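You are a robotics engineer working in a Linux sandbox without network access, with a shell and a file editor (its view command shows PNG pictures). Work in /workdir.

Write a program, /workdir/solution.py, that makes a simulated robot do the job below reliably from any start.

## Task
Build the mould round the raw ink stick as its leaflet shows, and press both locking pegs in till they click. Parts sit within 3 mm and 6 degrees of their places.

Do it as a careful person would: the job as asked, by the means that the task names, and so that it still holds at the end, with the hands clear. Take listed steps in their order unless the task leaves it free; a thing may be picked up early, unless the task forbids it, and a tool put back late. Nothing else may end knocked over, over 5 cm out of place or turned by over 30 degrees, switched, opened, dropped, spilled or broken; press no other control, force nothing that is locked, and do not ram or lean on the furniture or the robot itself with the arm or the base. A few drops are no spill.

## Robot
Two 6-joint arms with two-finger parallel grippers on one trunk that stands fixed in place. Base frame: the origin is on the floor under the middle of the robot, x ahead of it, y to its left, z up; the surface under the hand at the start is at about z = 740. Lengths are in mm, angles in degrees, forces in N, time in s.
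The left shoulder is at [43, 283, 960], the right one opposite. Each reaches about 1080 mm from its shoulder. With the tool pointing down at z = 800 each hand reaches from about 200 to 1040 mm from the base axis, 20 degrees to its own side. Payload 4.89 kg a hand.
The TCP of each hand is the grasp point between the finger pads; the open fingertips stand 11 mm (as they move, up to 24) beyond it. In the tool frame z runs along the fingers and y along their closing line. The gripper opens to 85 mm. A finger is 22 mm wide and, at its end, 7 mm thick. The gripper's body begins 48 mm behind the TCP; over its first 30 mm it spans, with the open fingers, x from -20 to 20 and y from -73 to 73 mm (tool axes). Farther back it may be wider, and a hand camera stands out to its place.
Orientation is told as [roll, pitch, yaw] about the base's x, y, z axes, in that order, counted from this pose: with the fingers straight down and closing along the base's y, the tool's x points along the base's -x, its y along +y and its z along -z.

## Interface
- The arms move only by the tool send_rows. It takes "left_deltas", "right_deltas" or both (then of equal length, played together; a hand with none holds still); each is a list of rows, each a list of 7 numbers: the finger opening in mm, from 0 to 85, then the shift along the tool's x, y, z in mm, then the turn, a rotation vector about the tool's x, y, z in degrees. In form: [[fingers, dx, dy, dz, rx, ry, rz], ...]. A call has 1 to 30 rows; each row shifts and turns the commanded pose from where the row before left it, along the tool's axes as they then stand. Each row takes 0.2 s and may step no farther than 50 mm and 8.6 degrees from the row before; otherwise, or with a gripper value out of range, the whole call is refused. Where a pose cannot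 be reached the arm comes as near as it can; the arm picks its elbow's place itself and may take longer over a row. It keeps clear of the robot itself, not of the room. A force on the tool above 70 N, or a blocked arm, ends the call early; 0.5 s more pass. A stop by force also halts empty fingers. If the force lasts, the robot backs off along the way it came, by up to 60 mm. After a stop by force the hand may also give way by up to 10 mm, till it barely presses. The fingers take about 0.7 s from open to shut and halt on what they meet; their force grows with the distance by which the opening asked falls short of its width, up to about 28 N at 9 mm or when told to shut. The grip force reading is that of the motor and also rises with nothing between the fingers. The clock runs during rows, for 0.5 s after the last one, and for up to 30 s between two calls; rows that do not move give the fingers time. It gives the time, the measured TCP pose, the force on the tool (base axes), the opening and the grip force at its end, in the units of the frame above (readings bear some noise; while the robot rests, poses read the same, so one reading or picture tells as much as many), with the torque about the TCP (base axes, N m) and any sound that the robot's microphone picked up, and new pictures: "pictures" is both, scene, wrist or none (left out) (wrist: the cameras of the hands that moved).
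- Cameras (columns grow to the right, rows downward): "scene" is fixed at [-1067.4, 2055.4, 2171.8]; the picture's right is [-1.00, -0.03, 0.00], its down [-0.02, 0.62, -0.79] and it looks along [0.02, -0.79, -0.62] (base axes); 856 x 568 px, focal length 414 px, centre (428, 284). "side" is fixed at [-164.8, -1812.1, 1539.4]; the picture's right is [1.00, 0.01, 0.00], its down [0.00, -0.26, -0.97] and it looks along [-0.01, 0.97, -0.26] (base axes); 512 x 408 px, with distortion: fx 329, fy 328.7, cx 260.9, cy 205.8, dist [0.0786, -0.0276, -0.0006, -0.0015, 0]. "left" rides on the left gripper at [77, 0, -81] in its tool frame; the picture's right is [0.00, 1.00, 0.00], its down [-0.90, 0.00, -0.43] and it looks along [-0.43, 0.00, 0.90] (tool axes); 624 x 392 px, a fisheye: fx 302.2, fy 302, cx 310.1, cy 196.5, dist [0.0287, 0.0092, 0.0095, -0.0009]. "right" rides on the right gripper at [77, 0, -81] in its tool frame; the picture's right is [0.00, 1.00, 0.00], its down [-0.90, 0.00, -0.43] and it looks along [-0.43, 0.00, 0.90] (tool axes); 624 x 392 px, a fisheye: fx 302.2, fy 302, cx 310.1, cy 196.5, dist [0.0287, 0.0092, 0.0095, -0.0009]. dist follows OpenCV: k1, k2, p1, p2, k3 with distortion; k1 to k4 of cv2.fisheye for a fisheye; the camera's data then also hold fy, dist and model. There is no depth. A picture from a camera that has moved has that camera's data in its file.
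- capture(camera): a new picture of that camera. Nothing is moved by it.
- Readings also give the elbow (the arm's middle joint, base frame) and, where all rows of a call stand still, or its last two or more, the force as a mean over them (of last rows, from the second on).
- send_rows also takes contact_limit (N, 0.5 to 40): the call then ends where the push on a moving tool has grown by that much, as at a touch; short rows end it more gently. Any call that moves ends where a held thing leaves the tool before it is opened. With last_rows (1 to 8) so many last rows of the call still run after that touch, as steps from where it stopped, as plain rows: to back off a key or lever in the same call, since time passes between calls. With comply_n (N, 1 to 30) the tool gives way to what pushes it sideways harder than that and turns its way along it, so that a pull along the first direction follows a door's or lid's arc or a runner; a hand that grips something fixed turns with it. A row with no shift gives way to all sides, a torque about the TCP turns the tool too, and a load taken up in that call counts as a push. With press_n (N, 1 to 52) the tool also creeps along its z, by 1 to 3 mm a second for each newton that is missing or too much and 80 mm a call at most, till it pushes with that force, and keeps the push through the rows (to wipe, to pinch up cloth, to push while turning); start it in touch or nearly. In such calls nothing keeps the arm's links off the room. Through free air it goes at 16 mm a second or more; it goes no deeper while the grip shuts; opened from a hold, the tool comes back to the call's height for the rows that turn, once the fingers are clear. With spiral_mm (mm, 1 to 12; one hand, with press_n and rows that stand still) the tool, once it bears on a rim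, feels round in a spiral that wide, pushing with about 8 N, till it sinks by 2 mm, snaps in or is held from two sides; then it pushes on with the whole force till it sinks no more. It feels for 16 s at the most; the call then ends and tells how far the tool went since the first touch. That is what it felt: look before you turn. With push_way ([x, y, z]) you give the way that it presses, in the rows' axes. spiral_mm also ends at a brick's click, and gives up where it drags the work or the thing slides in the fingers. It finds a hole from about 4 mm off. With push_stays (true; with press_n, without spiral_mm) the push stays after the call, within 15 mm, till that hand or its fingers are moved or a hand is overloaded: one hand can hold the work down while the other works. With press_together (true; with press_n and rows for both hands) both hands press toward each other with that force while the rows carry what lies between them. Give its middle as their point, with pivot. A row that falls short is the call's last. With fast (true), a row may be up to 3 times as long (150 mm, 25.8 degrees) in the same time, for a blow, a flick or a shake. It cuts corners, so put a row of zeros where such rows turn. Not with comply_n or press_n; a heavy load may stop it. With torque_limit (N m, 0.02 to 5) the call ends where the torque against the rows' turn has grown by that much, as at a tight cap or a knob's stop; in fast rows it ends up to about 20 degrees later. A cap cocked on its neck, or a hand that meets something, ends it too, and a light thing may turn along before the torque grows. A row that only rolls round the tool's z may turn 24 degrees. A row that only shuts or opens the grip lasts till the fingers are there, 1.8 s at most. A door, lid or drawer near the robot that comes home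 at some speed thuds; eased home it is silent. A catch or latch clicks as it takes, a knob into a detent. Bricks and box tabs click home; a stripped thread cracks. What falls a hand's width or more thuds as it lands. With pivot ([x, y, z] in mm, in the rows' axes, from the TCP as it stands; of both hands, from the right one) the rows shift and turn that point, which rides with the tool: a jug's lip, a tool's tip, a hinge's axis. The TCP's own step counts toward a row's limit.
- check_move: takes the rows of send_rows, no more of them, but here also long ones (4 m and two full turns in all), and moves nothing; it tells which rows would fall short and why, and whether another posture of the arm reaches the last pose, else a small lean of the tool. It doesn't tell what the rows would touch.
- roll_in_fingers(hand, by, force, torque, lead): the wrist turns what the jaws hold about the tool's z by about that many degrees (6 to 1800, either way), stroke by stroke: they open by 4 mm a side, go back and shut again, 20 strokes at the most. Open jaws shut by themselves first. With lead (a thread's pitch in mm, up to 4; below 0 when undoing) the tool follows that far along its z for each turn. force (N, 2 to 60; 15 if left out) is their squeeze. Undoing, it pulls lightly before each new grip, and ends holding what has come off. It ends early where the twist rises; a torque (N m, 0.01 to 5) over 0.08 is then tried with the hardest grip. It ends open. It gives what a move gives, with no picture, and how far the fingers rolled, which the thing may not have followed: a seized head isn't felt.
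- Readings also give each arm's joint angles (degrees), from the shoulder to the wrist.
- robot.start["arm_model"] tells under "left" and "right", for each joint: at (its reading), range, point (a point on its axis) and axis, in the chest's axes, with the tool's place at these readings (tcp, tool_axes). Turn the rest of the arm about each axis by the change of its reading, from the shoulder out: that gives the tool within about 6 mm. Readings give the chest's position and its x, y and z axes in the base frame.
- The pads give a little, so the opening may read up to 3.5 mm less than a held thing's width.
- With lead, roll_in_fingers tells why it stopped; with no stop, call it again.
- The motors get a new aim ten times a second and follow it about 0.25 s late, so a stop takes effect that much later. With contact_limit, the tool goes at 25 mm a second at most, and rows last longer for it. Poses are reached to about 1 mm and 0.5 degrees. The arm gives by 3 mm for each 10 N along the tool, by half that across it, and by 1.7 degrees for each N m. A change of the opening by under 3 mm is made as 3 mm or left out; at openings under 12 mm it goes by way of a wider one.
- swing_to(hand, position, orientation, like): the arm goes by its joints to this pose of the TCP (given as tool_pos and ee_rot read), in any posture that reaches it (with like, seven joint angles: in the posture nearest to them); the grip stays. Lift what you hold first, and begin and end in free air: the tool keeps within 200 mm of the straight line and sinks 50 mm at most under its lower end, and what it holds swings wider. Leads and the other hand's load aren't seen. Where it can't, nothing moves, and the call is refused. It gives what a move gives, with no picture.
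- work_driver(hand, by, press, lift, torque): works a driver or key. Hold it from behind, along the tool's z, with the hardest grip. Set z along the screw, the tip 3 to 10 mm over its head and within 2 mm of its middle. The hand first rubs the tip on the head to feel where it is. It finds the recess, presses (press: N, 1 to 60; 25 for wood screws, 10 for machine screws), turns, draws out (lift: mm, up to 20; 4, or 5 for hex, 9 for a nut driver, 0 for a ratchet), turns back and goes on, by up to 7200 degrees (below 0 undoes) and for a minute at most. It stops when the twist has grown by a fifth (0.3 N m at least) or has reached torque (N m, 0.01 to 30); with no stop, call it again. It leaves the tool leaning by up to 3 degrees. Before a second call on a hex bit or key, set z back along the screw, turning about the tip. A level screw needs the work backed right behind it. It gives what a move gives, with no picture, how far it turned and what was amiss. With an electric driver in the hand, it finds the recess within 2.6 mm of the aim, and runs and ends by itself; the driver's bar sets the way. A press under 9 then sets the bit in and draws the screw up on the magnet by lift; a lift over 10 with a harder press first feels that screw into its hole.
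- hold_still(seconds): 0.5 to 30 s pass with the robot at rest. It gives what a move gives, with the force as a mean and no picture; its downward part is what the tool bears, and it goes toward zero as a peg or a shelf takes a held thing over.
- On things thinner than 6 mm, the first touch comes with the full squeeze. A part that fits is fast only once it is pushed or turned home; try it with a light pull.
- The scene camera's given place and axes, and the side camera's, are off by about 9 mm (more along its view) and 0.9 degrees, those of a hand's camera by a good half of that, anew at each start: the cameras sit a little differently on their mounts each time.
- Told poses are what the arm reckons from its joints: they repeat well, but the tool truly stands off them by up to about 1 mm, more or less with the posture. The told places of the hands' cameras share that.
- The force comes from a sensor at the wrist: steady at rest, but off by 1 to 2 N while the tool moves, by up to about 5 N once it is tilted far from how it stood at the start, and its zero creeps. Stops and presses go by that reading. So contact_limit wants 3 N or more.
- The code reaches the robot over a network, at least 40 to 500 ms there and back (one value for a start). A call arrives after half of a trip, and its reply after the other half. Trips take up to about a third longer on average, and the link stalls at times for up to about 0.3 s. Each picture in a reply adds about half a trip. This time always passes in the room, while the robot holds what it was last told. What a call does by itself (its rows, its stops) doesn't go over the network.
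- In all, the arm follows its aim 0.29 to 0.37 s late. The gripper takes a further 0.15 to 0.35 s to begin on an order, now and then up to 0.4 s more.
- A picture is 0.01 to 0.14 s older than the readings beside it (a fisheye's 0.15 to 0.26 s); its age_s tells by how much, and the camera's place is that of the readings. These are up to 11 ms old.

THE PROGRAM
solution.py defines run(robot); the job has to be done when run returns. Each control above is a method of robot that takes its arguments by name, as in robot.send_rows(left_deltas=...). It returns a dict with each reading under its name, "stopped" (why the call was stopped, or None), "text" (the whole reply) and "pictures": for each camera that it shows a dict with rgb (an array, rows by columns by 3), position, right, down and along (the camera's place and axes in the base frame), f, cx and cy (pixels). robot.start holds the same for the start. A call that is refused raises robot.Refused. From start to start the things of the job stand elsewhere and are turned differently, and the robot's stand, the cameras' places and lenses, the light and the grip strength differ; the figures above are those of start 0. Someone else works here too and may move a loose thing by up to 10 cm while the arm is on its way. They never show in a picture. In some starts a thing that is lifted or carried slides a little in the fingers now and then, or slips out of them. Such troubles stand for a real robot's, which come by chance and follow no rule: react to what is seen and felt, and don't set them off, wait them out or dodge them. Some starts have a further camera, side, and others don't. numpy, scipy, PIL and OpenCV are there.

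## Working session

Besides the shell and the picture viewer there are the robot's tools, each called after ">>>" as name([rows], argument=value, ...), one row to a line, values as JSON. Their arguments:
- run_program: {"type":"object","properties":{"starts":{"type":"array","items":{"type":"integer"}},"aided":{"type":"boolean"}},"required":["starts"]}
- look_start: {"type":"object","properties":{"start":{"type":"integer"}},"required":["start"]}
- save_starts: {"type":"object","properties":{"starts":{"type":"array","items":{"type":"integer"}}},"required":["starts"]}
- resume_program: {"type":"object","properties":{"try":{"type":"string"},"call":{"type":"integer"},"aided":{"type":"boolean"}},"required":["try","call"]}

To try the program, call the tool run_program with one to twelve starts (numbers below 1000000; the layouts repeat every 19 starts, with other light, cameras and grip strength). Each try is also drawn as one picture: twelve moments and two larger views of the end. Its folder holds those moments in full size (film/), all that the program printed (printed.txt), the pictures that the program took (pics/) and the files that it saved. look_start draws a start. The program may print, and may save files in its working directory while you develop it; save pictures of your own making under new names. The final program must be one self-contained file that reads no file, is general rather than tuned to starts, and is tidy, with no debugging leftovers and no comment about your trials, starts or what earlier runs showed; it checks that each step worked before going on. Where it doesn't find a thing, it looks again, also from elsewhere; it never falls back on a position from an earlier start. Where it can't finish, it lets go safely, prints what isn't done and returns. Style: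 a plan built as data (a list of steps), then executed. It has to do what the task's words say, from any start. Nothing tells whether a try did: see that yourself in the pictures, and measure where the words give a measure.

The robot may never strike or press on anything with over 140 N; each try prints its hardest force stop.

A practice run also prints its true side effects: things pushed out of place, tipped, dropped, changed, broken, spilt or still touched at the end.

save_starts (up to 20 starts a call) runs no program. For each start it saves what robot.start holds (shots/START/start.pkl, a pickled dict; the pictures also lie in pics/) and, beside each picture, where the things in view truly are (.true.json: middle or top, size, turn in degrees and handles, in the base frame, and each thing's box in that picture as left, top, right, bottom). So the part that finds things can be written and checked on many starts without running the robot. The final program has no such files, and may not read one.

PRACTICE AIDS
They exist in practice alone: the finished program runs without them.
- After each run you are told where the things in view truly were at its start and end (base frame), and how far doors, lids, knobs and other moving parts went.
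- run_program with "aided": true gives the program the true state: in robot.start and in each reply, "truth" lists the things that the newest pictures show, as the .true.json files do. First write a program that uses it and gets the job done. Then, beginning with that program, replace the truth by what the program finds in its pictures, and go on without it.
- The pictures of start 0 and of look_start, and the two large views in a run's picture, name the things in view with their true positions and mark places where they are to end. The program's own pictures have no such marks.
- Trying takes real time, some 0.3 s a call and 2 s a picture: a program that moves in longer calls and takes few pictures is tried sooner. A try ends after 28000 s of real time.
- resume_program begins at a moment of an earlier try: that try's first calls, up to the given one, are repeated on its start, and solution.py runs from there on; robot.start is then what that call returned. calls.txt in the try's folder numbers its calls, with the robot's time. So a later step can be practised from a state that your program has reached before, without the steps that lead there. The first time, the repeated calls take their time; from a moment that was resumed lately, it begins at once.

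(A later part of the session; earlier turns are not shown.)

```bash
cd /workdir && ls -la . src dev && cat build.sh && wc -l src/* dev/hooks.py && cat src/1_geometry.py
```

```text
.:
total 108
drwxr-xr-x  9 agent agent  4096 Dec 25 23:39 .
drwxr-xr-x 22 root  root   4096 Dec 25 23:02 ..
-rwxr-xr-x  1 agent agent   192 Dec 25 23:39 build.sh
drwxr-xr-x  2 agent agent  4096 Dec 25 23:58 dev
-rw-r--r--  1 agent agent   573 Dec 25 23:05 mont.py
drwxr-xr-x  2 agent agent  4096 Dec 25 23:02 pics
drwxr-xr-x 11 agent agent  4096 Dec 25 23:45 runs
drwxr-xr-x 61 agent agent  4096 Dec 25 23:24 shots
-rw-r--r--  1 agent agent 58427 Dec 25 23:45 solution.py
drwxr-xr-x  2 agent agent  4096 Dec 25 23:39 src
drwxr-xr-x  3 agent agent  4096 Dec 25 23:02 start0
drwxr-xr-x  2 agent agent  4096 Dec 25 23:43 view

dev:
total 1220
drwxr-xr-x 2 agent agent    4096 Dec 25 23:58 .
drwxr-xr-x 9 agent agent    4096 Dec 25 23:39 ..
-rw-r--r-- 1 agent agent    1728 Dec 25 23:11 ba0.py
-rw-r--r-- 1 agent agent    1279 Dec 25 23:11 cam0.py
-rw-r--r-- 1 agent agent 1091913 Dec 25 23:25 cols.pkl
-rw-r--r-- 1 agent agent    4242 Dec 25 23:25 colstat.py
-rw-r--r-- 1 agent agent    3047 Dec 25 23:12 edge0.py
-rw-r--r-- 1 agent agent    3392 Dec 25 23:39 explore_old.py
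-rw-r--r-- 1 agent agent    3856 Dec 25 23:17 fit2.py
-rw-r--r-- 1 agent agent     848 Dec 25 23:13 fitbase.npy
-rw-r--r-- 1 agent agent    2496 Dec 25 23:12 fitbase.py
-rw-r--r-- 1 agent agent    4363 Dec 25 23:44 hooks.py
-rw-r--r-- 1 agent agent   51423 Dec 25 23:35 layouts.pkl
-rwxr-xr-x 1 agent agent     237 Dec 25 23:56 lg.sh
-rw-r--r-- 1 agent agent    1955 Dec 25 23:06 lib0.py
-rw-r--r-- 1 agent agent    1834 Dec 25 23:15 lib1.py
-rw-r--r-- 1 agent agent     489 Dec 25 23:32 load.py
-rw-r--r-- 1 agent agent     663 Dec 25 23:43 t_aim.py
-rw-r--r-- 1 agent agent    1033 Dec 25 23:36 t_chain.py
-rw-r--r-- 1 agent agent    1620 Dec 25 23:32 t_detect.py
-rw-r--r-- 1 agent agent    1227 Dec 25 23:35 t_layout.py
-rw-r--r-- 1 agent agent     562 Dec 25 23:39 t_leaf.py
-rw-r--r-- 1 agent agent     259 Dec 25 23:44 t_sight.py
-rw-r--r-- 1 agent agent    1774 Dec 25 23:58 t_size.py
-rw-r--r-- 1 agent agent    2376 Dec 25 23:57 vw.py

src:
total 68
drwxr-xr-x 2 agent agent  4096 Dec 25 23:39 .
drwxr-xr-x 9 agent agent  4096 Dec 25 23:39 ..
-rw-r--r-- 1 agent agent  9646 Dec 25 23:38 1_geometry.py
-rw-r--r-- 1 agent agent 17756 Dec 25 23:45 2_vision.py
-rw-r--r-- 1 agent agent  7310 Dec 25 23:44 3_arm.py
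-rw-r--r-- 1 agent agent 19352 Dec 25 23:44 4_task.py
#!/bin/bash
cd /workdir
cat src/[0-9]_*.py > solution.py
if [ "$1" != final ]; then cat dev/hooks.py >> solution.py; fi
python3 -c "import solution" && rm -rf __pycache__ && wc -l solution.py
  231 src/1_geometry.py
  340 src/2_vision.py
  157 src/3_arm.py
  394 src/4_task.py
   85 dev/hooks.py
 1207 total
"""Builds the ink stick mould in the order of its leaflet and locks it with the two pegs.

Each hand camera is first calibrated on the mould's base. Every part is then found by its colour,
measured by fitting its edges, measured again in the fingers, and lowered into its seat by touch.
Lengths are in mm, angles in degrees. A pose is a 4 x 4 matrix. A hand's frame has its origin at
the TCP, z from the fingers to the wrist, y along the closing line and the camera towards -x.
"""
import itertools
from dataclasses import dataclass

import cv2
import numpy as np
from numpy.linalg import inv, norm
from scipy.optimize import least_squares
from scipy.spatial import ConvexHull
from scipy.spatial.transform import Rotation

TABLE = 740.0


class Setback(Exception):
    """A move or a check failed; the step may be tried again."""


# ---------------------------------------------------------------- geometry

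def frame(position=(0, 0, 0), rpy=(0, 0, 0)):
    pose = np.eye(4)
    pose[:3, :3] = Rotation.from_euler("xyz", rpy, degrees=True).as_matrix()
    pose[:3, 3] = position
    return pose


def angles(pose):
    """Roll, pitch and yaw of a pose."""
    m = pose[:3, :3]
    return np.degrees([np.arctan2(m[2, 1], m[2, 2]), np.arctan2(-m[2, 0], np.hypot(m[2, 1], m[2, 2])),
                       np.arctan2(m[1, 0], m[0, 0])])


def spelled(pose):
    """A pose as six numbers: position, roll, pitch and yaw."""
    return np.r_[pose[:3, 3], angles(pose)]


def posed(numbers):
    return frame(numbers[:3], numbers[3:])


def turn_of(pose):
    return Rotation.from_matrix(pose[:3, :3]).as_rotvec(degrees=True)


def apply(pose, points):
    return np.asarray(points, float) @ pose[:3, :3].T + pose[:3, 3]


def raised(pose, height):
    return frame((0, 0, height)) @ pose


def apart(a, b):
    return norm(a[:3, 3] - b[:3, 3])


def askew(a, b):
    return norm(turn_of(a @ inv(b)))


def tilt(pose):
    return np.degrees(np.arccos(np.clip(pose[2, 2], -1, 1)))


def box(size, centre=(0, 0, 0)):
    return np.array(list(itertools.product((-0.5, 0.5), repeat=3))) * size + centre


def bevelled_box(size, bevel):
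    return np.vstack([box(np.array(size) - 2 * bevel * (1 - axis)) for axis in np.eye(3)])


def turned_solid(profile):
    """Corners of a body of revolution about x, from its (x, radius) pairs."""
    around = np.radians(np.arange(0, 360, 15))
    return np.array([(x, r * np.cos(a), r * np.sin(a)) for x, r in profile for a in around])


def box_skin(size, centre, pitch):
    """Points that cover the faces of a box."""
    axes = [np.linspace(-0.5, 0.5, max(2, int(np.ceil(s / pitch)) + 1)) for s in size]
    grid = np.stack(np.meshgrid(*axes), -1).reshape(-1, 3)
    return grid[np.abs(grid).max(1) > 0.499] * size + centre


class Shape:
    """Convex solids and flat circles, with points along their edges to be sought in pictures."""

    def __init__(self, solids, circles=(), pitch=2.5):
        self.corners = np.vstack(solids)
        self.planes, rows = [], []
        for corners in solids:
            hull = ConvexHull(corners)
            self.planes.append(np.unique(hull.equations.round(5), axis=0))
            normals = hull.equations[:, :3]
            for face, neighbours in enumerate(hull.neighbors):
                for opposite, other in enumerate(neighbours):
                    if other > face and normals[face] @ normals[other] < 0.9999:
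                        a, b = corners[np.delete(hull.simplices[face], opposite)]
                        count = max(1, round(norm(b - a) / pitch))
                        rows += [np.r_[a + (b - a) * (i + 0.5) / count, (b - a) / norm(b - a),
                                       normals[face], normals[other]] for i in range(count)]
        for x, y, z, radius in circles:
            up = np.sign(z) or 1.0
            for a in np.linspace(0, 2 * np.pi, 16, endpoint=False):
                c, s = np.cos(a), np.sin(a)
                rows.append([x + radius * c, y + radius * s, z, -s, c, 0, 0, 0, up, 0, 0, up])
        self.points, self.tangents, self.normals_a, self.normals_b = np.split(np.array(rows), 4, axis=1)
        agree = (self.normals_a * self.normals_b).sum(1)
        self.sharp = (agree < 0.3) | (agree > 0.9999)

    def distance(self, points):
        """How far points lie outside the shape at least (all in the shape's frame)."""
        return np.min([(points @ planes[:, :3].T + planes[:, 3]).max(1) for planes in self.planes], axis=0)

    def hides(self, points, eye):
        """Which points the shape hides from the eye (all in the shape's frame)."""
        way = eye - points
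        way /= norm(way, axis=1, keepdims=True)
        hidden = np.zeros(len(points), bool)
        for planes in self.planes:
            slope = way @ planes[:, :3].T + 1e-9
            crossing = -(points @ planes[:, :3].T + planes[:, 3]) / slope
            enter = np.where(slope < 0, crossing, 0).max(1).clip(0)
            leave = np.where(slope > 0, crossing, np.inf).min(1)
            hidden |= leave > enter + 1.5
        return hidden

    def outline(self, eye):
        """Indices of the edge points that show as edges from the eye (in the shape's frame)."""
        way = eye - self.points
        way /= norm(way, axis=1, keepdims=True)
        a, b = (way * self.normals_a).sum(1), (way * self.normals_b).sum(1)
        front, back = np.maximum(a, b), np.minimum(a, b)
        index = np.nonzero(np.where(self.sharp, front > 0.15, (front > 0) & (back <= 0)))[0]
        return index[~self.hides(self.points[index], eye)]


# ---------------------------------------------------------------- the things

@dataclass(eq=False)
class Kind:
    """A sort of thing. Its frame lies in its middle, with x along it and z up."""
    name: str
    size: tuple
    colour: str
    shape: Shape
    count: int = 1
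    bite: float = 9.0    # how far the fingertips reach down its sides
    turns: tuple = (0, 180)    # turns about z that leave it looking the same


def drilled(name, size, colour, holes, radius, **more):
    circles = [(x, 0, side * size[2] / 2, radius) for x in holes for side in (-1, 1)]
    return Kind(name, size, colour, Shape([box(size)], circles), **more)


SIDES = (-1, 1)
POST_AT, POST_TOP, LIP_TOP, PLATE = 83.0, 43.0, 50.0, (223.4, 89.3, 20.0)

# The base's frame lies in the middle of the plate's upper face.
BASE = Kind("base", PLATE, "copper", Shape(
    [box(PLATE, (0, 0, -10))]
    + [box((25.7, 37.3, POST_TOP), (s * POST_AT, 0, POST_TOP / 2)) for s in SIDES]
    + [box((25.7, 4.85, 7), (s * POST_AT, t * 16.25, 46.4)) for s in SIDES for t in SIDES],
    [(s * POST_AT, 0, POST_TOP, 4.2) for s in SIDES]
    + [(s * 102, t * 33.95, 1.0, 3.8) for s in SIDES for t in SIDES], pitch=3.5))
DIE = Kind("carved die", (80, 24, 12), "yellow", Shape([box((79.8, 23.9, 12))]))
END = drilled("end block", (24, 24, 28), "brown", (0,), 3.35, count=2, turns=(0, 90, 180, 270))
CHEEK = drilled("side cheek", (130, 16, 28), "pale", (-45, 45), 3.25, count=2, bite=12.0)
INK = Kind("ink stick", (77, 22, 12), "black", Shape([bevelled_box((77, 22, 12), 1.2)]), bite=6.5)
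RED = Kind("pressing block", (80, 24, 18), "red", Shape([bevelled_box((80, 24, 18), 0.8)]), bite=11.0)
YOKE = drilled("yoke", (192, 26, 12), "white", (-POST_AT, POST_AT), 4.5)
HOLDER = drilled("peg holder", (100, 44, 32), "pale", (-26, 26), 4.4)
PEG = Kind("locking peg", (44, 19, 19), "blue", Shape(
    [turned_solid([(-22, 7), (-19, 9.5), (-5, 9.5), (-4, 8.5)]),
     turned_solid([(-4, 3.8), (20, 3.8), (22, 2.3)])], pitch=1.5), count=2, turns=(0,))
# Things that are only kept clear of. The leaflet's frame lies in the middle of its foot.
PINS = Kind("pins", PLATE, "yellow", Shape(
    [box((5, 5, 16.4), (s * u, v, 8.2)) for s in SIDES for u, v in ((52.8, 0), (45, 20.7), (45, -20.7))]))
LEAFLET = Kind("leaflet", (420, 12, 0), "white", Shape(
    [np.array([(s * 216, y, z) for s in SIDES for y, z in ((10, 0), (-190, 275), (-290, 0))])], pitch=50), count=3)
LOOSE_KINDS = (HOLDER, DIE, END, CHEEK, INK, RED, YOKE, PEG)


@dataclass(eq=False)
class Thing:
    kind: Kind
    pose: np.ndarray
    score: float = 1.0

    def distance(self, points):
        return self.kind.shape.distance(apply(inv(self.pose), points))

    def overlaps(self, other):
        return min(a.distance(apply(b.pose, b.kind.shape.points)).min() for a, b in ((self, other), (other, self))) < -3


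# ---------------------------------------------------------------- the gripper

def tip_length(opening):
    """How far the fingertips stand beyond the TCP; they swing on links of 57.5 mm."""
    return np.sqrt(57.5 ** 2 - (opening / 2 - 5.7) ** 2) - 33.4


def finger_boxes(opening):
    """(size, centre) of boxes round the pads, knuckles and links, in the hand's frame."""
    half, tip = opening / 2, -tip_length(opening)
    spans = [(22, half, half + 7.5, tip, tip + 38), (24, half + 4, half + 15, tip + 17, tip + 45),
             (30, half + 1, half + 31, tip + 40, tip + 58),
             (40, min(half, 8), max(half + 31, 60), tip + 52, 55)]
    return [((width, outer - inner, top - foot), (0, side * (inner + outer) / 2, (foot + top) / 2))
            for width, inner, outer, foot, top in spans for side in SIDES]


def gripper_skin(opening):
    """Points that cover the fingers, the gripper's body and the camera, in the hand's frame."""
    body = [((42, 140, 30), (0, 0, 63)), ((78, 130, 30), (0, 0, 93)), ((84, 84, 100), (0, 0, 158)),
            ((64, 70, 56), (-74, 0, 92))]
    return np.vstack([box_skin(size, centre, 5) for size, centre in finger_boxes(opening)]
                     + [box_skin(size, centre, 12) for size, centre in body])
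```

```bash
cd /workdir && cat src/2_vision.py
```

```text
# ---------------------------------------------------------------- vision

# Colours as log(R/G), log(G/B) and log brightness, relative to the table: lit from above, then shaded.
COLOURS = {
    "table": [(0.0, 0.0, 0.0), (0.03, 0.02, -0.35), (0.03, 0.0, -0.75), (0.13, 0.14, -0.05),
              (0.13, 0.14, -0.35)],
    "white": [(0.13, 0.09, 0.35)],
    "black": [(0.16, 0.11, -0.8), (0.16, 0.11, -1.3)],
    "pale": [(0.29, 0.38, 0.12), (0.35, 0.45, -0.55)],
    "copper": [(0.43, 0.40, -0.13), (0.48, 0.44, -0.75)],
    "brown": [(0.40, 0.31, -0.46), (0.42, 0.33, -1.15)],
    "yellow": [(0.28, 0.71, 0.0), (0.30, 0.85, -0.7)],
    "red": [(0.78, 0.19, -0.3), (0.88, 0.14, -1.1)],
    "blue": [(-0.12, -0.26, -0.3), (-0.14, -0.30, -0.8)],
}
COLOUR_SCALE = np.array([1.0, 1.0, 0.35])
GRID = 2.0


def table_grid(height, half_width=540):
    x, y = np.meshgrid(np.arange(420, 1000, GRID), np.arange(-half_width, half_width, GRID), indexing="ij")
    return np.dstack([x, y, np.full(x.shape, height)])


def sample(image, pixels, mode=cv2.INTER_LINEAR):
    """The image's values at a two-dimensional array of pixel places; 0 outside."""
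    return cv2.remap(image, pixels.astype(np.float32), None, mode)


class View:
    """A picture of a hand camera, with the hand's pose and the correction of the camera's mount."""

    def __init__(self, picture, hand, opening, mount):
        self.hand, self.opening = hand, opening
        self.focal = np.array([picture["f"], picture["fy"]], float)
        self.centre = np.array([picture["cx"], picture["cy"]], float)
        self.lens = np.array(picture["dist"], float)
        axes = np.column_stack([picture["right"], picture["down"], picture["along"]])
        self.told = frame(picture["position"], Rotation.from_matrix(axes).as_euler("xyz", degrees=True))
        self.image = cv2.GaussianBlur(picture["rgb"].astype(np.float32), (0, 0), 0.6) + 4
        self.remount(mount)
        self.image *= 150 / self.table_colour()
        logs = np.log(cv2.GaussianBlur(self.image, (0, 0), 0.6) / 150)
        red, green, blue = np.moveaxis(logs, 2, 0)
        tone = np.dstack([red - green, green - blue, logs.mean(2)]) * COLOUR_SCALE
        shades = [(name, i, shade) for name, row in COLOURS.items() for i, shade in enumerate(row)]
        misfit = np.array([((tone - shade * COLOUR_SCALE) ** 2).sum(2) for _, _, shade in shades], np.float32)
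        like = np.exp((misfit.min(0) - misfit) / 0.006)
        self.lit = {name: like[k].astype(np.float16) for k, (name, i, _) in enumerate(shades) if i == 0}
        self.any_shade = {name: like[[n == name for n, _, _ in shades]].max(0).astype(np.float16)
                          for name in COLOURS}

    def remount(self, mount):
        self.camera = self.told @ mount
        self.eye = self.camera[:3, 3]
        height, width = self.image.shape[:2]
        covered = np.ones((height, width), np.uint8)
        covered[3:-3, 3:-3] = 0
        for size, centre in finger_boxes(self.opening):
            pixels = self.project(apply(self.hand, box_skin(size, centre, 10)))
            cv2.fillConvexPoly(covered, cv2.convexHull(pixels.round().astype(np.int32)), 1)
        self.clear = 1 - cv2.dilate(covered, np.ones((5, 5), np.uint8))

    def table_colour(self):
        pixels = self.project(table_grid(TABLE, 380)[15::2, ::2]).reshape(-1, 2)
        pixels = np.unique(pixels[self.shows(pixels)].round().astype(int), axis=0)
        colours = self.image[pixels[:, 1], pixels[:, 0]] if len(pixels) > 300 else self.image[self.clear > 0]
        blueness = np.log(colours[:, 2] / colours[:, 0])
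        bluish = colours[np.abs(blueness - np.percentile(blueness, 88)) < 0.07]
        return np.median(bluish[bluish.sum(1) >= np.median(bluish.sum(1))], axis=0)

    def pixels(self, points):
        """Pixel places of points given in the camera's frame."""
        radius = np.hypot(points[..., 0], points[..., 1]) + 1e-9
        angle = np.arctan2(radius, points[..., 2])
        bent = angle * np.polyval([*self.lens[::-1], 1], np.minimum(angle, 1.5) ** 2)
        return points[..., :2] * (bent / radius)[..., None] * self.focal + self.centre

    def project(self, points):
        return self.pixels(apply(inv(self.camera), points))

    def shows(self, pixels):
        height, width = self.clear.shape
        columns, rows = np.moveaxis(pixels.round().astype(int), -1, 0)
        return self.clear[rows.clip(0, height - 1), columns.clip(0, width - 1)] > 0

    def likeness(self, colour, pixels, lit=False):
        """How like the colour the picture is at these places, from 0 to 1; 0 where it is covered."""
        layer = (self.lit if lit else self.any_shade)[colour].astype(np.float32) * self.clear
        return sample(layer, pixels.reshape(-1, *pixels.shape[-2:])).reshape(pixels.shape[:-1])

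    def unhidden(self, points, others):
        seen = np.ones(len(points), bool)
        for other in others:
            back = inv(other.pose)
            seen &= ~other.kind.shape.hides(apply(back, points), apply(back, self.eye))
        return seen

    def edges(self, shape, pose, others):
        """The shape's edge points in sight, their pixels, the edges' normals there, and their share."""
        index = shape.outline(apply(inv(pose), self.eye))
        total = max(1, len(index))
        points = apply(pose, shape.points[index])
        index = index[self.shows(self.project(points)) & self.unhidden(points, others)]
        points = shape.points[index]
        pixels = self.project(apply(pose, points))
        along = self.project(apply(pose, points + 0.1 * shape.tangents[index])) - pixels
        normals = along[:, ::-1] * (1, -1) / (norm(along, axis=1, keepdims=True) + 1e-9)
        return points, pixels, normals, len(index) / total

    def nearest_edges(self, pixels, normals, reach):
        """Offset along each normal to the strongest edge within reach, and that edge's strength."""
        if not len(pixels):
            return np.zeros(0), np.zeros(0)
        half = int(np.ceil(2 * reach)) + 3
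        steps = np.arange(-half, half + 1) / 2
        lines = pixels[:, None] + steps[:, None] * normals[:, None]
        along = (normals[:, ::-1] * (1, -1))[:, None]
        profile = sum(sample(self.image, lines + side * along, cv2.INTER_CUBIC) for side in (-1, 0, 1)) / 3
        slope = norm(profile[:, 2:] - profile[:, :-2], axis=2)
        before, here, after, steps = slope[:, :-2], slope[:, 1:-1], slope[:, 2:], steps[2:-2]
        merit = here * np.exp(-0.5 * (steps / reach) ** 2) * (here >= np.maximum(before, after))
        rows, best = np.arange(len(pixels)), merit.argmax(1)
        a, b, c = before[rows, best], here[rows, best], after[rows, best]
        offset = steps[best] + np.clip(0.25 * (a - c) / (a - 2 * b + c - 1e-6), -0.25, 0.25)
        return offset, b * (merit.max(1) > 0)

    def scale(self, pose):
        """Pixels for each mm at a pose."""
        return self.focal[0] / norm(pose[:3, 3] - self.eye)


def fit_edges(views, shape, poses_at, start, spread, reaches, others=(), begin=None):
    """Adjusts the unknowns till the shape's edges lie on those of the pictures.

    poses_at(unknowns) gives the shape's pose in each camera's frame; spread tells how far each
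    unknown may be expected to lie from start; reaches are the widths of the searches in mm.
    """
    unknowns, spread = np.array(start if begin is None else begin, float), np.array(spread, float)
    for reach in reaches:
        matches = []
        for view, pose in zip(views, poses_at(unknowns)):
            pose = view.camera @ pose
            width = max(1.5, reach * view.scale(pose))
            points, pixels, normals, _ = view.edges(shape, pose, others)
            offset, strength = view.nearest_edges(pixels, normals, width)
            matches.append((points, pixels + offset[:, None] * normals, normals,
                            np.clip(strength / 30, 0, 1) * (strength > 6), np.full(len(points), width / 3)))
        trust, tolerance = (np.concatenate([match[k] for match in matches]) for k in (3, 4))

        def misses(values):
            return np.concatenate([((view.pixels(apply(pose, points)) - found) * normals).sum(1)
                                   for view, pose, (points, found, normals, _, _)
                                   in zip(views, poses_at(values), matches)])

        miss = misses(unknowns)
        slopes = np.column_stack([(misses(unknowns + 0.01 * step) - miss) / 0.01
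                                  for step in np.eye(len(unknowns))])
        change = np.zeros(len(unknowns))
        for slack in (3, 2, 1, 1):
            weight = trust / (1 + ((miss + slopes @ change) / (slack * tolerance)) ** 2)
            change = -np.linalg.solve(slopes.T * weight @ slopes + np.diag(spread ** -2),
                                      slopes.T * weight @ miss + (unknowns - start) / spread ** 2)
        unknowns += change
    return unknowns


def fit_pose(views, kind, guess, spread, reaches, others=(), axes=np.eye(3)):
    """The pose near the guess that fits best; spread is along and about the given axes."""
    pivot = np.eye(4)
    pivot[:3, :3], pivot[:3, 3] = axes, guess[:3, 3]
    rest, backs = inv(pivot) @ guess, [inv(view.camera) for view in views]

    def pose_at(values):
        return pivot @ frame(values[:3], values[3:]) @ rest

    return pose_at(fit_edges(views, kind.shape, lambda values: [back @ pose_at(values) for back in backs],
                             np.zeros(6), spread, reaches, others))


def face_marks(kind, attitude):
    """Points on and just outside a thing's upper face, and the colours of the former.

    They are given from its middle, for the thing resting in this attitude, with its height.
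    """
    size = np.abs(attitude[:3, :3]) @ kind.size
    if kind is PEG and size[2] < 30:
        inside = [(x, y) for x in (-17, -12, -7) for y in (-5, 0, 5)] + [(x, 0) for x in range(0, 20, 3)]
        outside = [(x, y) for x in (-17, -9) for y in (-15, 15)] + [(-27, 0), (2, 8), (2, -8)]
        colours, top = ["blue"] * 9 + ["yellow"] * 7, 2.0
    elif kind is LEAFLET:
        inside = [(x, y) for x in np.linspace(-206, 206, 40) for y in (0, -4)]
        outside = [(x, 9) for x in np.linspace(-206, 206, 20)] + [(x, -y) for x in (-218, 218) for y in range(5)]
        colours, top = ["white"] * len(inside), 0.0
    else:
        skin = box_skin((size[0] + 9, size[1] + 9, 0), (0, 0, 0), 7)[:, :2]
        outside = np.unique(skin[(np.abs(skin) > size[:2] / 2 + 4).any(1)], axis=0)
        inside = list(itertools.product(*(np.linspace(2.5 - s / 2, s / 2 - 2.5, int(np.clip(s / 8, 4, 12)))
                                          for s in size[:2])))
        colours, top = [kind.colour] * len(inside), 0.0 if kind is BASE else size[2] / 2
    inside, outside = (np.c_[points, np.full(len(points), top)] for points in (inside, outside))
    return inside, outside, np.array(colours), size[2] if kind is BASE else size[2] / 2


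def agreement(view, kind, pose, others=()):
    """How well the picture bears out a pose: the shares of edges found, of colour, and in sight."""
    _, pixels, normals, in_sight = view.edges(kind.shape, pose, others)
    if len(pixels) < 12:
        return 0.0, 0.0, 0.0
    offset, strength = view.nearest_edges(pixels, normals, max(2.0, 1.2 * view.scale(pose)))
    found = np.mean((np.abs(offset) < max(0.9, 0.6 * view.scale(pose))) & (strength > 8))
    points, colours = surface_marks(kind, apply(inv(pose), view.eye))
    points = apply(pose, points)
    pixels = view.project(points)
    seen = view.shows(pixels) & view.unhidden(points, others)
    like = np.zeros(len(points))
    for colour in set(colours):
        like[colours == colour] = view.likeness(colour, pixels[colours == colour])
    return found, like[seen].mean() if seen.any() else 0.0, in_sight


def surface_marks(kind, eye):
    """Points on the faces that are turned to the eye (in the thing's frame), and their colours."""
    if kind is PEG:
        across = np.r_[0, eye[1:]] / (norm(eye[1:]) + 1e-9)
        along = np.r_[np.linspace(-18, -6, 7), np.linspace(4, 19, 7)]
        points = np.outer(along, (1, 0, 0)) + np.outer(np.where(along < 0, 9.5, 3.8), across)
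        return points, np.where(along < 0, "blue", "yellow")
    size = np.array(kind.size, float)
    centre = np.array([0, 0, -size[2] / 2 * (kind is BASE)])
    facing = np.abs(eye - centre) / norm(eye - centre) * size.prod() / size
    faces = []
    for axis in np.nonzero(facing > 0.5 * facing.max())[0]:
        normal = np.eye(3)[axis] * np.sign((eye - centre)[axis])
        faces.append(box_skin((size - 5) * (normal == 0), centre + normal * size / 2, 6))
    points = np.vstack(faces)
    return points, np.full(len(points), kind.colour)


def spot(view, kind, floor=TABLE, others=(), attitude=np.eye(4)):
    """The patches of a thing's colour and outline in the picture, as roughly placed things."""
    inside, outside, colours, height = face_marks(kind, attitude)
    grid = table_grid(floor + height + inside[0, 2], 1000 if kind is LEAFLET else 540)
    pixels = view.project(grid)
    margin = int(max(kind.size) / 2 / GRID) + 12
    layers = {colour: np.pad(view.likeness(colour, pixels, lit=kind is not PEG), margin)
              for colour in set(colours)}
    body = cv2.blur(sum(layers.values()), (5, 5))[margin:-margin, margin:-margin]
    cells = np.argwhere(body > 0.4)
    cells = cells[view.unhidden(grid[cells[:, 0], cells[:, 1]], others)]
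    if len(cells) > 4000:
        cells = cells[(cells % 2 == 0).all(1)]
    if not len(cells):
        return []

    def cover(colour, marks, yaw):
        offsets = (apply(frame(rpy=(0, 0, yaw)), marks)[:, :2] / GRID).round().astype(int)
        spots = cells[:, None] + margin + offsets
        return layers[colour][spots[..., 0], spots[..., 1]].mean(1)

    yaws = {PEG: range(0, 360, 9), LEAFLET: range(80, 101)}.get(kind, range(0, 180, 4 if kind.size[0] > 90 else 9))
    scores = np.array([np.mean([cover(colour, inside[colours == colour], yaw) for colour in layers], axis=0)
                       - cover(kind.colour, outside, yaw) for yaw in yaws])
    places = grid[cells[:, 0], cells[:, 1]] - (0, 0, inside[0, 2])
    best, things = scores.max(0), []
    while best.max() > 0.35 and len(things) < kind.count + 3:
        k = best.argmax()
        things.append(Thing(kind, frame(places[k], (0, 0, yaws[scores[:, k].argmax()])) @ attitude, best[k]))
        best[things[-1].distance(places) < 3] = 0
    return things


ON_TABLE = (5, 5, 0.3, 0.1, 0.1, 6)


def measure(view, kind, guess, others=(), spread=ON_TABLE, reaches=(4, 3, 2, 1, 0.5, 0.5)):
    """The thing near the guess, scored by how well the picture bears it out."""
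    pose = fit_pose([view], kind, guess, spread, reaches, others)
    found, colour, in_sight = agreement(view, kind, pose, others)
    return Thing(kind, pose, found * min(1.0, colour / 0.6) * min(1.0, in_sight / 0.6))


def detect(view, kind, floor=TABLE, others=(), attitude=np.eye(4)):
    return [measure(view, kind, rough.pose, others) for rough in spot(view, kind, floor, others, attitude)]


def distinct(things):
    """The best scored things that do not run into each other."""
    kept = []
    for thing in sorted(things, key=lambda thing: -thing.score):
        if not any(thing.overlaps(other) for other in kept):
            kept.append(thing)
    return kept


def slide_onto_edges(view, kind, guess, shifts, others=()):
    """Of the poses guess @ shift, the one whose edges lie on the most contrast."""
    points, _, normals, _ = view.edges(kind.shape, guess, others)
    if not len(points):
        return guess
    soft = cv2.GaussianBlur(view.image, (0, 0), 1.2)
    poses = inv(view.camera) @ guess @ np.array(shifts)
    pixels = view.pixels(points @ poses[:, :3, :3].transpose(0, 2, 1) + poses[:, None, :3, 3])
    contrast = norm(sample(soft, pixels + 1.5 * normals) - sample(soft, pixels - 1.5 * normals), axis=2)
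    return guess @ shifts[(np.minimum(contrast, 40) * view.shows(pixels)).sum(1).argmax()]


def sight_base(view):
    """The base as a camera sees it whose mount is not known yet."""
    shifts = [frame((u, v, z), (0, 0, yaw)) for u, v, z, yaw
              in itertools.product(range(-40, 41, 4), range(-12, 13, 3), (-12, 0, 12), range(-6, 7, 2))]
    found = [Thing(BASE, np.eye(4), 0)]
    for base in spot(view, BASE)[:2]:
        for _ in range(2):
            base = measure(view, BASE, slide_onto_edges(view, BASE, base.pose, shifts), spread=(10, 10, 15, 1, 1, 4))
            found.append(base)
    return max(found, key=lambda thing: thing.score)


def calibrate(views, sightings):
    """The camera's mount and the base's pose that fit all views of the base at once."""
    first = sightings[0]
    sightings = [min((pose, pose @ frame(rpy=(0, 0, 180))), key=lambda pose: askew(pose, first))
                 for pose in sightings]
    corners = [apply(inv(view.camera) @ pose, BASE.shape.corners) for view, pose in zip(views, sightings)]
    backs = [inv(view.told) for view in views]
    start = np.r_[np.zeros(6), first[:2, 3], TABLE + PLATE[2], 0, 0, angles(first)[2]]
    spread = np.array((8, 8, 12, 1, 1, 1, 15, 15, 0.5, 0.1, 0.1, 4))

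    def poses_at(values):
        return [inv(posed(values[:6])) @ back @ posed(values[6:]) for back in backs]

    def misses(values):
        return np.concatenate([(values - start) / spread] + [
            (apply(pose, BASE.shape.corners) - seen).ravel() / 3 for pose, seen in zip(poses_at(values), corners)])

    rough = least_squares(misses, start, loss="cauchy").x
    values = fit_edges(views, BASE.shape, poses_at, start, spread, (3, 2, 1, 0.5, 0.5), begin=rough)
    return posed(values[:6]), posed(values[6:])
```

```bash
cd /workdir && cat src/3_arm.py && cat dev/hooks.py
```

```text
# ---------------------------------------------------------------- the arms

OPEN, SHUT = 85.0, 0.0
TO_TOOL = np.array([-1.0, 1.0, -1.0])
READING_NOISE = np.diag([0.4] * 3 + [0.14] * 3) ** 2    # how far the hand rests from the commanded pose


def between(start, goal, step, turn):
    """Evenly spaced waypoints after start, up to goal."""
    count = np.ceil(max(norm(goal[:3] - start[:3]) / step, norm(goal[3:] - start[3:]) / turn, 1))
    return list(np.linspace(start, goal, int(count) + 1)[1:])


class Chain:
    """The joints of an arm, to tell which poses it reaches and how easily."""

    def __init__(self, model, chest, home):
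        moving = norm(model["axis"], axis=1) > 0.5
        self.points = np.array(model["point"])[moving] + chest
        self.axes = np.array(model["axis"])[moving]
        self.room = (np.array(model["range"]) - np.array(model["at"])[:, None])[moving]
        self.home = home

    def forward(self, turns):
        """The hand's pose, and the joints' points and axes, after these turns from the home posture."""
        pose, points, axes = np.eye(4), [], []
        for point, axis, turn in zip(self.points, self.axes, turns):
            points.append(apply(pose, point))
            axes.append(pose[:3, :3] @ axis)
            joint = np.eye(4)
            joint[:3, :3] = cv2.Rodrigues(axis * turn)[0]
            joint[:3, 3] = point - joint[:3, :3] @ point
            pose = pose @ joint
        return pose @ posed(self.home), np.array(points), np.array(axes)

    def play(self, waypoint):
        """Degrees left to the nearest joint limit at a waypoint; below 0 if it is out of reach."""
        turns = np.zeros(len(self.axes))
        for goal in between(self.home, waypoint, 150, 35) + [waypoint] * 5:
            goal = posed(goal)
            pose, points, axes = self.forward(turns)
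            miss = np.r_[goal[:3, 3] - pose[:3, 3], 200 * np.radians(turn_of(goal @ inv(pose)))]
            slopes = np.hstack([np.cross(axes, pose[:3, 3] - points), 200 * axes])
            turns += np.linalg.solve(slopes @ slopes.T + 100 * np.eye(len(turns)), slopes @ miss)
        turns = np.degrees(turns)
        return min((turns - self.room[:, 0]).min(), (self.room[:, 1] - turns).min()) if norm(miss) < 1 else -1

    def waypoint(self, pose):
        """The waypoint of a pose, its yaw wound the way that the wrist can turn."""
        numbers = spelled(pose)
        bearing = np.degrees(np.arctan2(*(pose[:3, 3] - self.points[0])[1::-1]))
        numbers[5] = (numbers[5] - bearing + 180) % 360 + bearing - 180
        return numbers

    def ease(self, *poses):
        return min(self.play(self.waypoint(pose)) for pose in poses)


class Arm:
    """An arm with its camera. Rows add up on the commanded pose; aim is the estimate of that pose."""

    def __init__(self, robot, side):
        self.robot, self.side, self.reply, self.heard = robot, side, robot.start, ""
        self.sign = 1 if side == "left" else -1
        self.aim, self.doubt, self.asked = self.reading(), READING_NOISE.copy(), OPEN
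        self.chain = Chain(robot.start["arm_model"][side], robot.start["chest position"], self.reading())
        self.mount = np.eye(4)    # correction of the camera's told place
        self.base = None    # the base's pose as this arm reckons it
        self.held = None    # the thing in the fingers, with its pose in the hand's frame

    def reading(self):
        return np.r_[self.reply[f"{self.side}_tool_pos"], self.reply[f"{self.side}_ee_rot"]].astype(float)

    @property
    def pose(self):
        return posed(self.reading())

    @property
    def opening(self):
        return self.reply[f"{self.side}_opening"]

    def waypoint(self, pose):
        """The waypoint of a pose, with the yaw nearest to the present one."""
        numbers = spelled(pose)
        numbers[5] += 360 * round((self.aim[5] - numbers[5]) / 360)
        return numbers

    def send(self, waypoints, **options):
        """Sends one row for each waypoint; returns why the arm stopped early, or None."""
        self.heard = ""
        for first in range(0, len(waypoints), 30):
            path = [self.aim] + waypoints[first:first + 30]
            steps = [inv(posed(a)) @ posed(b) for a, b in zip(path, path[1:])]
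            rows = [[self.asked, *(step[:3, 3] * TO_TOOL), *(turn_of(step) * TO_TOOL)] for step in steps]
            self.reply = self.robot.send_rows(**{f"{self.side}_deltas": np.round(rows, 4).tolist()},
                                              pictures="none", **options)
            self.heard += self.reply["text"]
            self.aim = path[-1]
            if self.reply["stopped"]:
                self.aim = self.waypoint(self.pose)
                self.doubt = READING_NOISE + np.diag([0, 0, 25, 0, 0, 0])
                return self.reply["stopped"]
            lever = np.eye(6)
            lever[:3, 3:] = np.cross(np.radians(path[-1][:3] - path[0][:3]), np.eye(3))
            self.doubt = lever @ self.doubt @ lever.T + READING_NOISE * np.diag([0.1] * 3 + [0.005] * 3)
        return None

    def follow(self, waypoints, step=35.0):
        """Moves through waypoints in free air, comes to rest, and corrects the aim by the reading."""
        path = [self.aim]
        for waypoint in waypoints:
            path += between(path[-1], waypoint, step, 8) + [waypoint]
        stop = self.send(path[1:] + path[-1:] * 3)
        if stop:
            raise Setback(f"the {self.side} arm stopped: {stop}")
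        aim = posed(self.aim)
        miss = np.r_[self.pose[:3, 3] - aim[:3, 3], turn_of(self.pose @ inv(aim))]
        if miss @ inv(self.doubt + READING_NOISE) @ miss > 150:
            self.aim, self.doubt = self.waypoint(self.pose), 25 * READING_NOISE
            raise Setback(f"the {self.side} arm fell short")
        gain = self.doubt @ inv(self.doubt + READING_NOISE)
        self.doubt = self.doubt - gain @ self.doubt
        shift, turn = np.split(gain @ miss, 2)
        self.aim = self.waypoint(frame(aim[:3, 3] + shift, turn) @ frame(rpy=self.aim[3:]))

    def move(self, *poses, step=35.0):
        self.follow([self.waypoint(pose) for pose in poses], step)

    def lift(self, height, step=8.0):
        self.move(raised(posed(self.aim), height), step=step)

    def approach(self, pose):
        """Comes down onto a pose, and again if the joints' dead band has left the hand aside."""
        order = pose
        for _ in range(3):
            self.move(raised(order, 12), order, step=8)
            miss = spelled(inv(pose) @ self.pose)
            if norm(miss[:2]) < 0.5 and abs(miss[5]) < 0.25:
                break
            order = order @ inv(posed(0.7 * miss))

    def feel(self, shifts, limit, step=1.0):
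        """Moves slowly through places given from the present one; tells whether it met something."""
        path = [self.aim]
        for shift in shifts:
            path += between(path[-1], self.aim + np.r_[shift, 0, 0, 0], step, 8)
        return self.send(path[1:], contact_limit=limit) is not None

    def grip(self, opening):
        self.asked = float(opening)
        self.send([self.aim] * 4)

    def look(self):
        picture = self.robot.capture(camera=self.side)["pictures"][self.side]
        return View(picture, self.pose, self.opening, self.mount)


# ---------------------------------------------------------------- development hooks
import pickle, time as _time
_N = [0]
_STATE = {}

def _fmt(x):
    if isinstance(x, np.ndarray) and x.shape == (4, 4):
        return str(spelled(x).round(2).tolist())
    if isinstance(x, Thing):
        return f"{x.kind.name}:{x.score:.2f}@{_fmt(x.pose)}"
    if isinstance(x, Step):
        return x.name
    if isinstance(x, Arm):
        return x.side
    if isinstance(x, (list, tuple)):
        return "[" + ", ".join(_fmt(v) for v in x) + "]"
    if isinstance(x, View):
        return f"view{x.number}"
    if isinstance(x, np.ndarray):
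        return str(x.round(2).tolist())
    return str(x)

def _wrap(cls, name, after=None, before=False):
    inner = getattr(cls, name)
    def outer(self, *a, **k):
        if before:
            print(f"> {name} {_fmt(a)}")
        r = inner(self, *a, **k)
        if after:
            after(self, r, *a, **k)
        return r
    setattr(cls, name, outer)

_look = Arm.look
def _look2(self):
    reply = self.robot.capture(camera=self.side)
    picture = reply["pictures"][self.side]
    view = View(picture, self.pose, self.opening, self.mount)
    view.number = _N[0]; _N[0] += 1
    meta = dict(picture={k: v for k, v in picture.items() if k != "rgb"}, hand=self.pose, opening=self.opening, mount=self.mount, side=self.side, base=self.base,
                held=None if not self.held else (self.held.kind.name, self.held.pose), truth=reply.get("truth"))
    job = _STATE.get("job")
    if job:
        meta["loose"] = [(t.kind.name, t.pose) for t in job.loose]
        meta["seated"] = [(t.kind.name, t.pose) for t in job.seated.values()]
        meta["leaflets"] = [t.pose for t in job.leaflets]
    meta["png"] = cv2.imencode(".png", picture["rgb"][:, :, ::-1])[1]
    pickle.dump(meta, open(f"v{view.number:03d}.pkl", "wb"))
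    print(f"  view{view.number} t={self.reply['time']} {self.side} {_fmt(self.pose)} open {self.opening}")
    if self.held and reply.get("truth"):
        things = reply["truth"]["things"] if isinstance(reply["truth"], dict) else reply["truth"]
        near = min(things, key=lambda t: norm(np.array(t["centre"]) - (self.pose @ self.held.pose)[:3, 3]))
        print("  TRUE in hand", near["name"], apply(inv(self.pose), near["centre"]).round(1), near["yaw"], near["tilt"])
    return view
Arm.look = _look2

def _sent(self, r, waypoints, **k):
    sound = [line for line in self.heard.split("\n") if not line.startswith(("time", "left_", "right_", "chest", "left joints", "right joints"))]
    if r or k or any(sound):
        print(f"  send t={self.reply['time']} {k} -> {r} | {sound} at {_fmt(self.pose)} aim {self.aim.round(2).tolist()} F {self.reply[self.side + '_wrist_force']} T {self.reply[self.side + '_wrist_torque']} open {self.opening}")
_wrap(Arm, "send", _sent)
_wrap(Arm, "grip", lambda s, r, o: print(f"  grip {o:.1f} -> {s.opening} force {s.reply[s.side + '_grasp_force']}"))
_wrap(Arm, "approach", lambda s, r, p: print(f"  approach miss {_fmt(inv(p) @ s.pose)}"))
_wrap(Job, "__init__", lambda s, r, *a: _STATE.update(job=s))
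_wrap(Job, "take_stock", lambda s, r, *a: print("  stock", [f"{t.kind.name}:{t.score:.2f}@{spelled(t.pose)[[0, 1, 5]].round().tolist()}" for t in s.loose]))
_wrap(Job, "note_leaflets", lambda s, r, *a: print("  leaflets", _fmt(s.leaflets)))
_wrap(Job, "calibrate_camera", lambda s, r, arm, *a: print("  calibrated", arm.side, _fmt(arm.mount), _fmt(arm.base)))
_wrap(Job, "measure_held", lambda s, r, arm, *a: print("  held", _fmt(arm.held)))
_wrap(Job, "take", lambda s, r, arm, t, g: print("  taken", _fmt(arm.held), "planned", _fmt(inv(g))), before=True)
_wrap(Job, "measure_base", lambda s, r, arm, *a: print("  base", _fmt(inv(arm.base) @ r)))
_wrap(Job, "fit", lambda s, r, step: print("  seated", _fmt(s.seated.get(step))), before=True)
for _name in ("press", "set_down", "recover", "line_up"):
    _wrap(Job, _name, before=True)
_measure = measure
def measure(view, kind, guess, *a, **k):
    r = _measure(view, kind, guess, *a, **k)
    import sys
    if sys._getframe(1).f_code.co_name not in ("<listcomp>", "detect", "sight_base"):
        print(f"  measure {sys._getframe(1).f_code.co_name} {_fmt(r)} from {_fmt(guess)}")
    return r
_sight = sight_base
def sight_base(view):
    r = _sight(view); print("  sight", _fmt(r)); return r
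```

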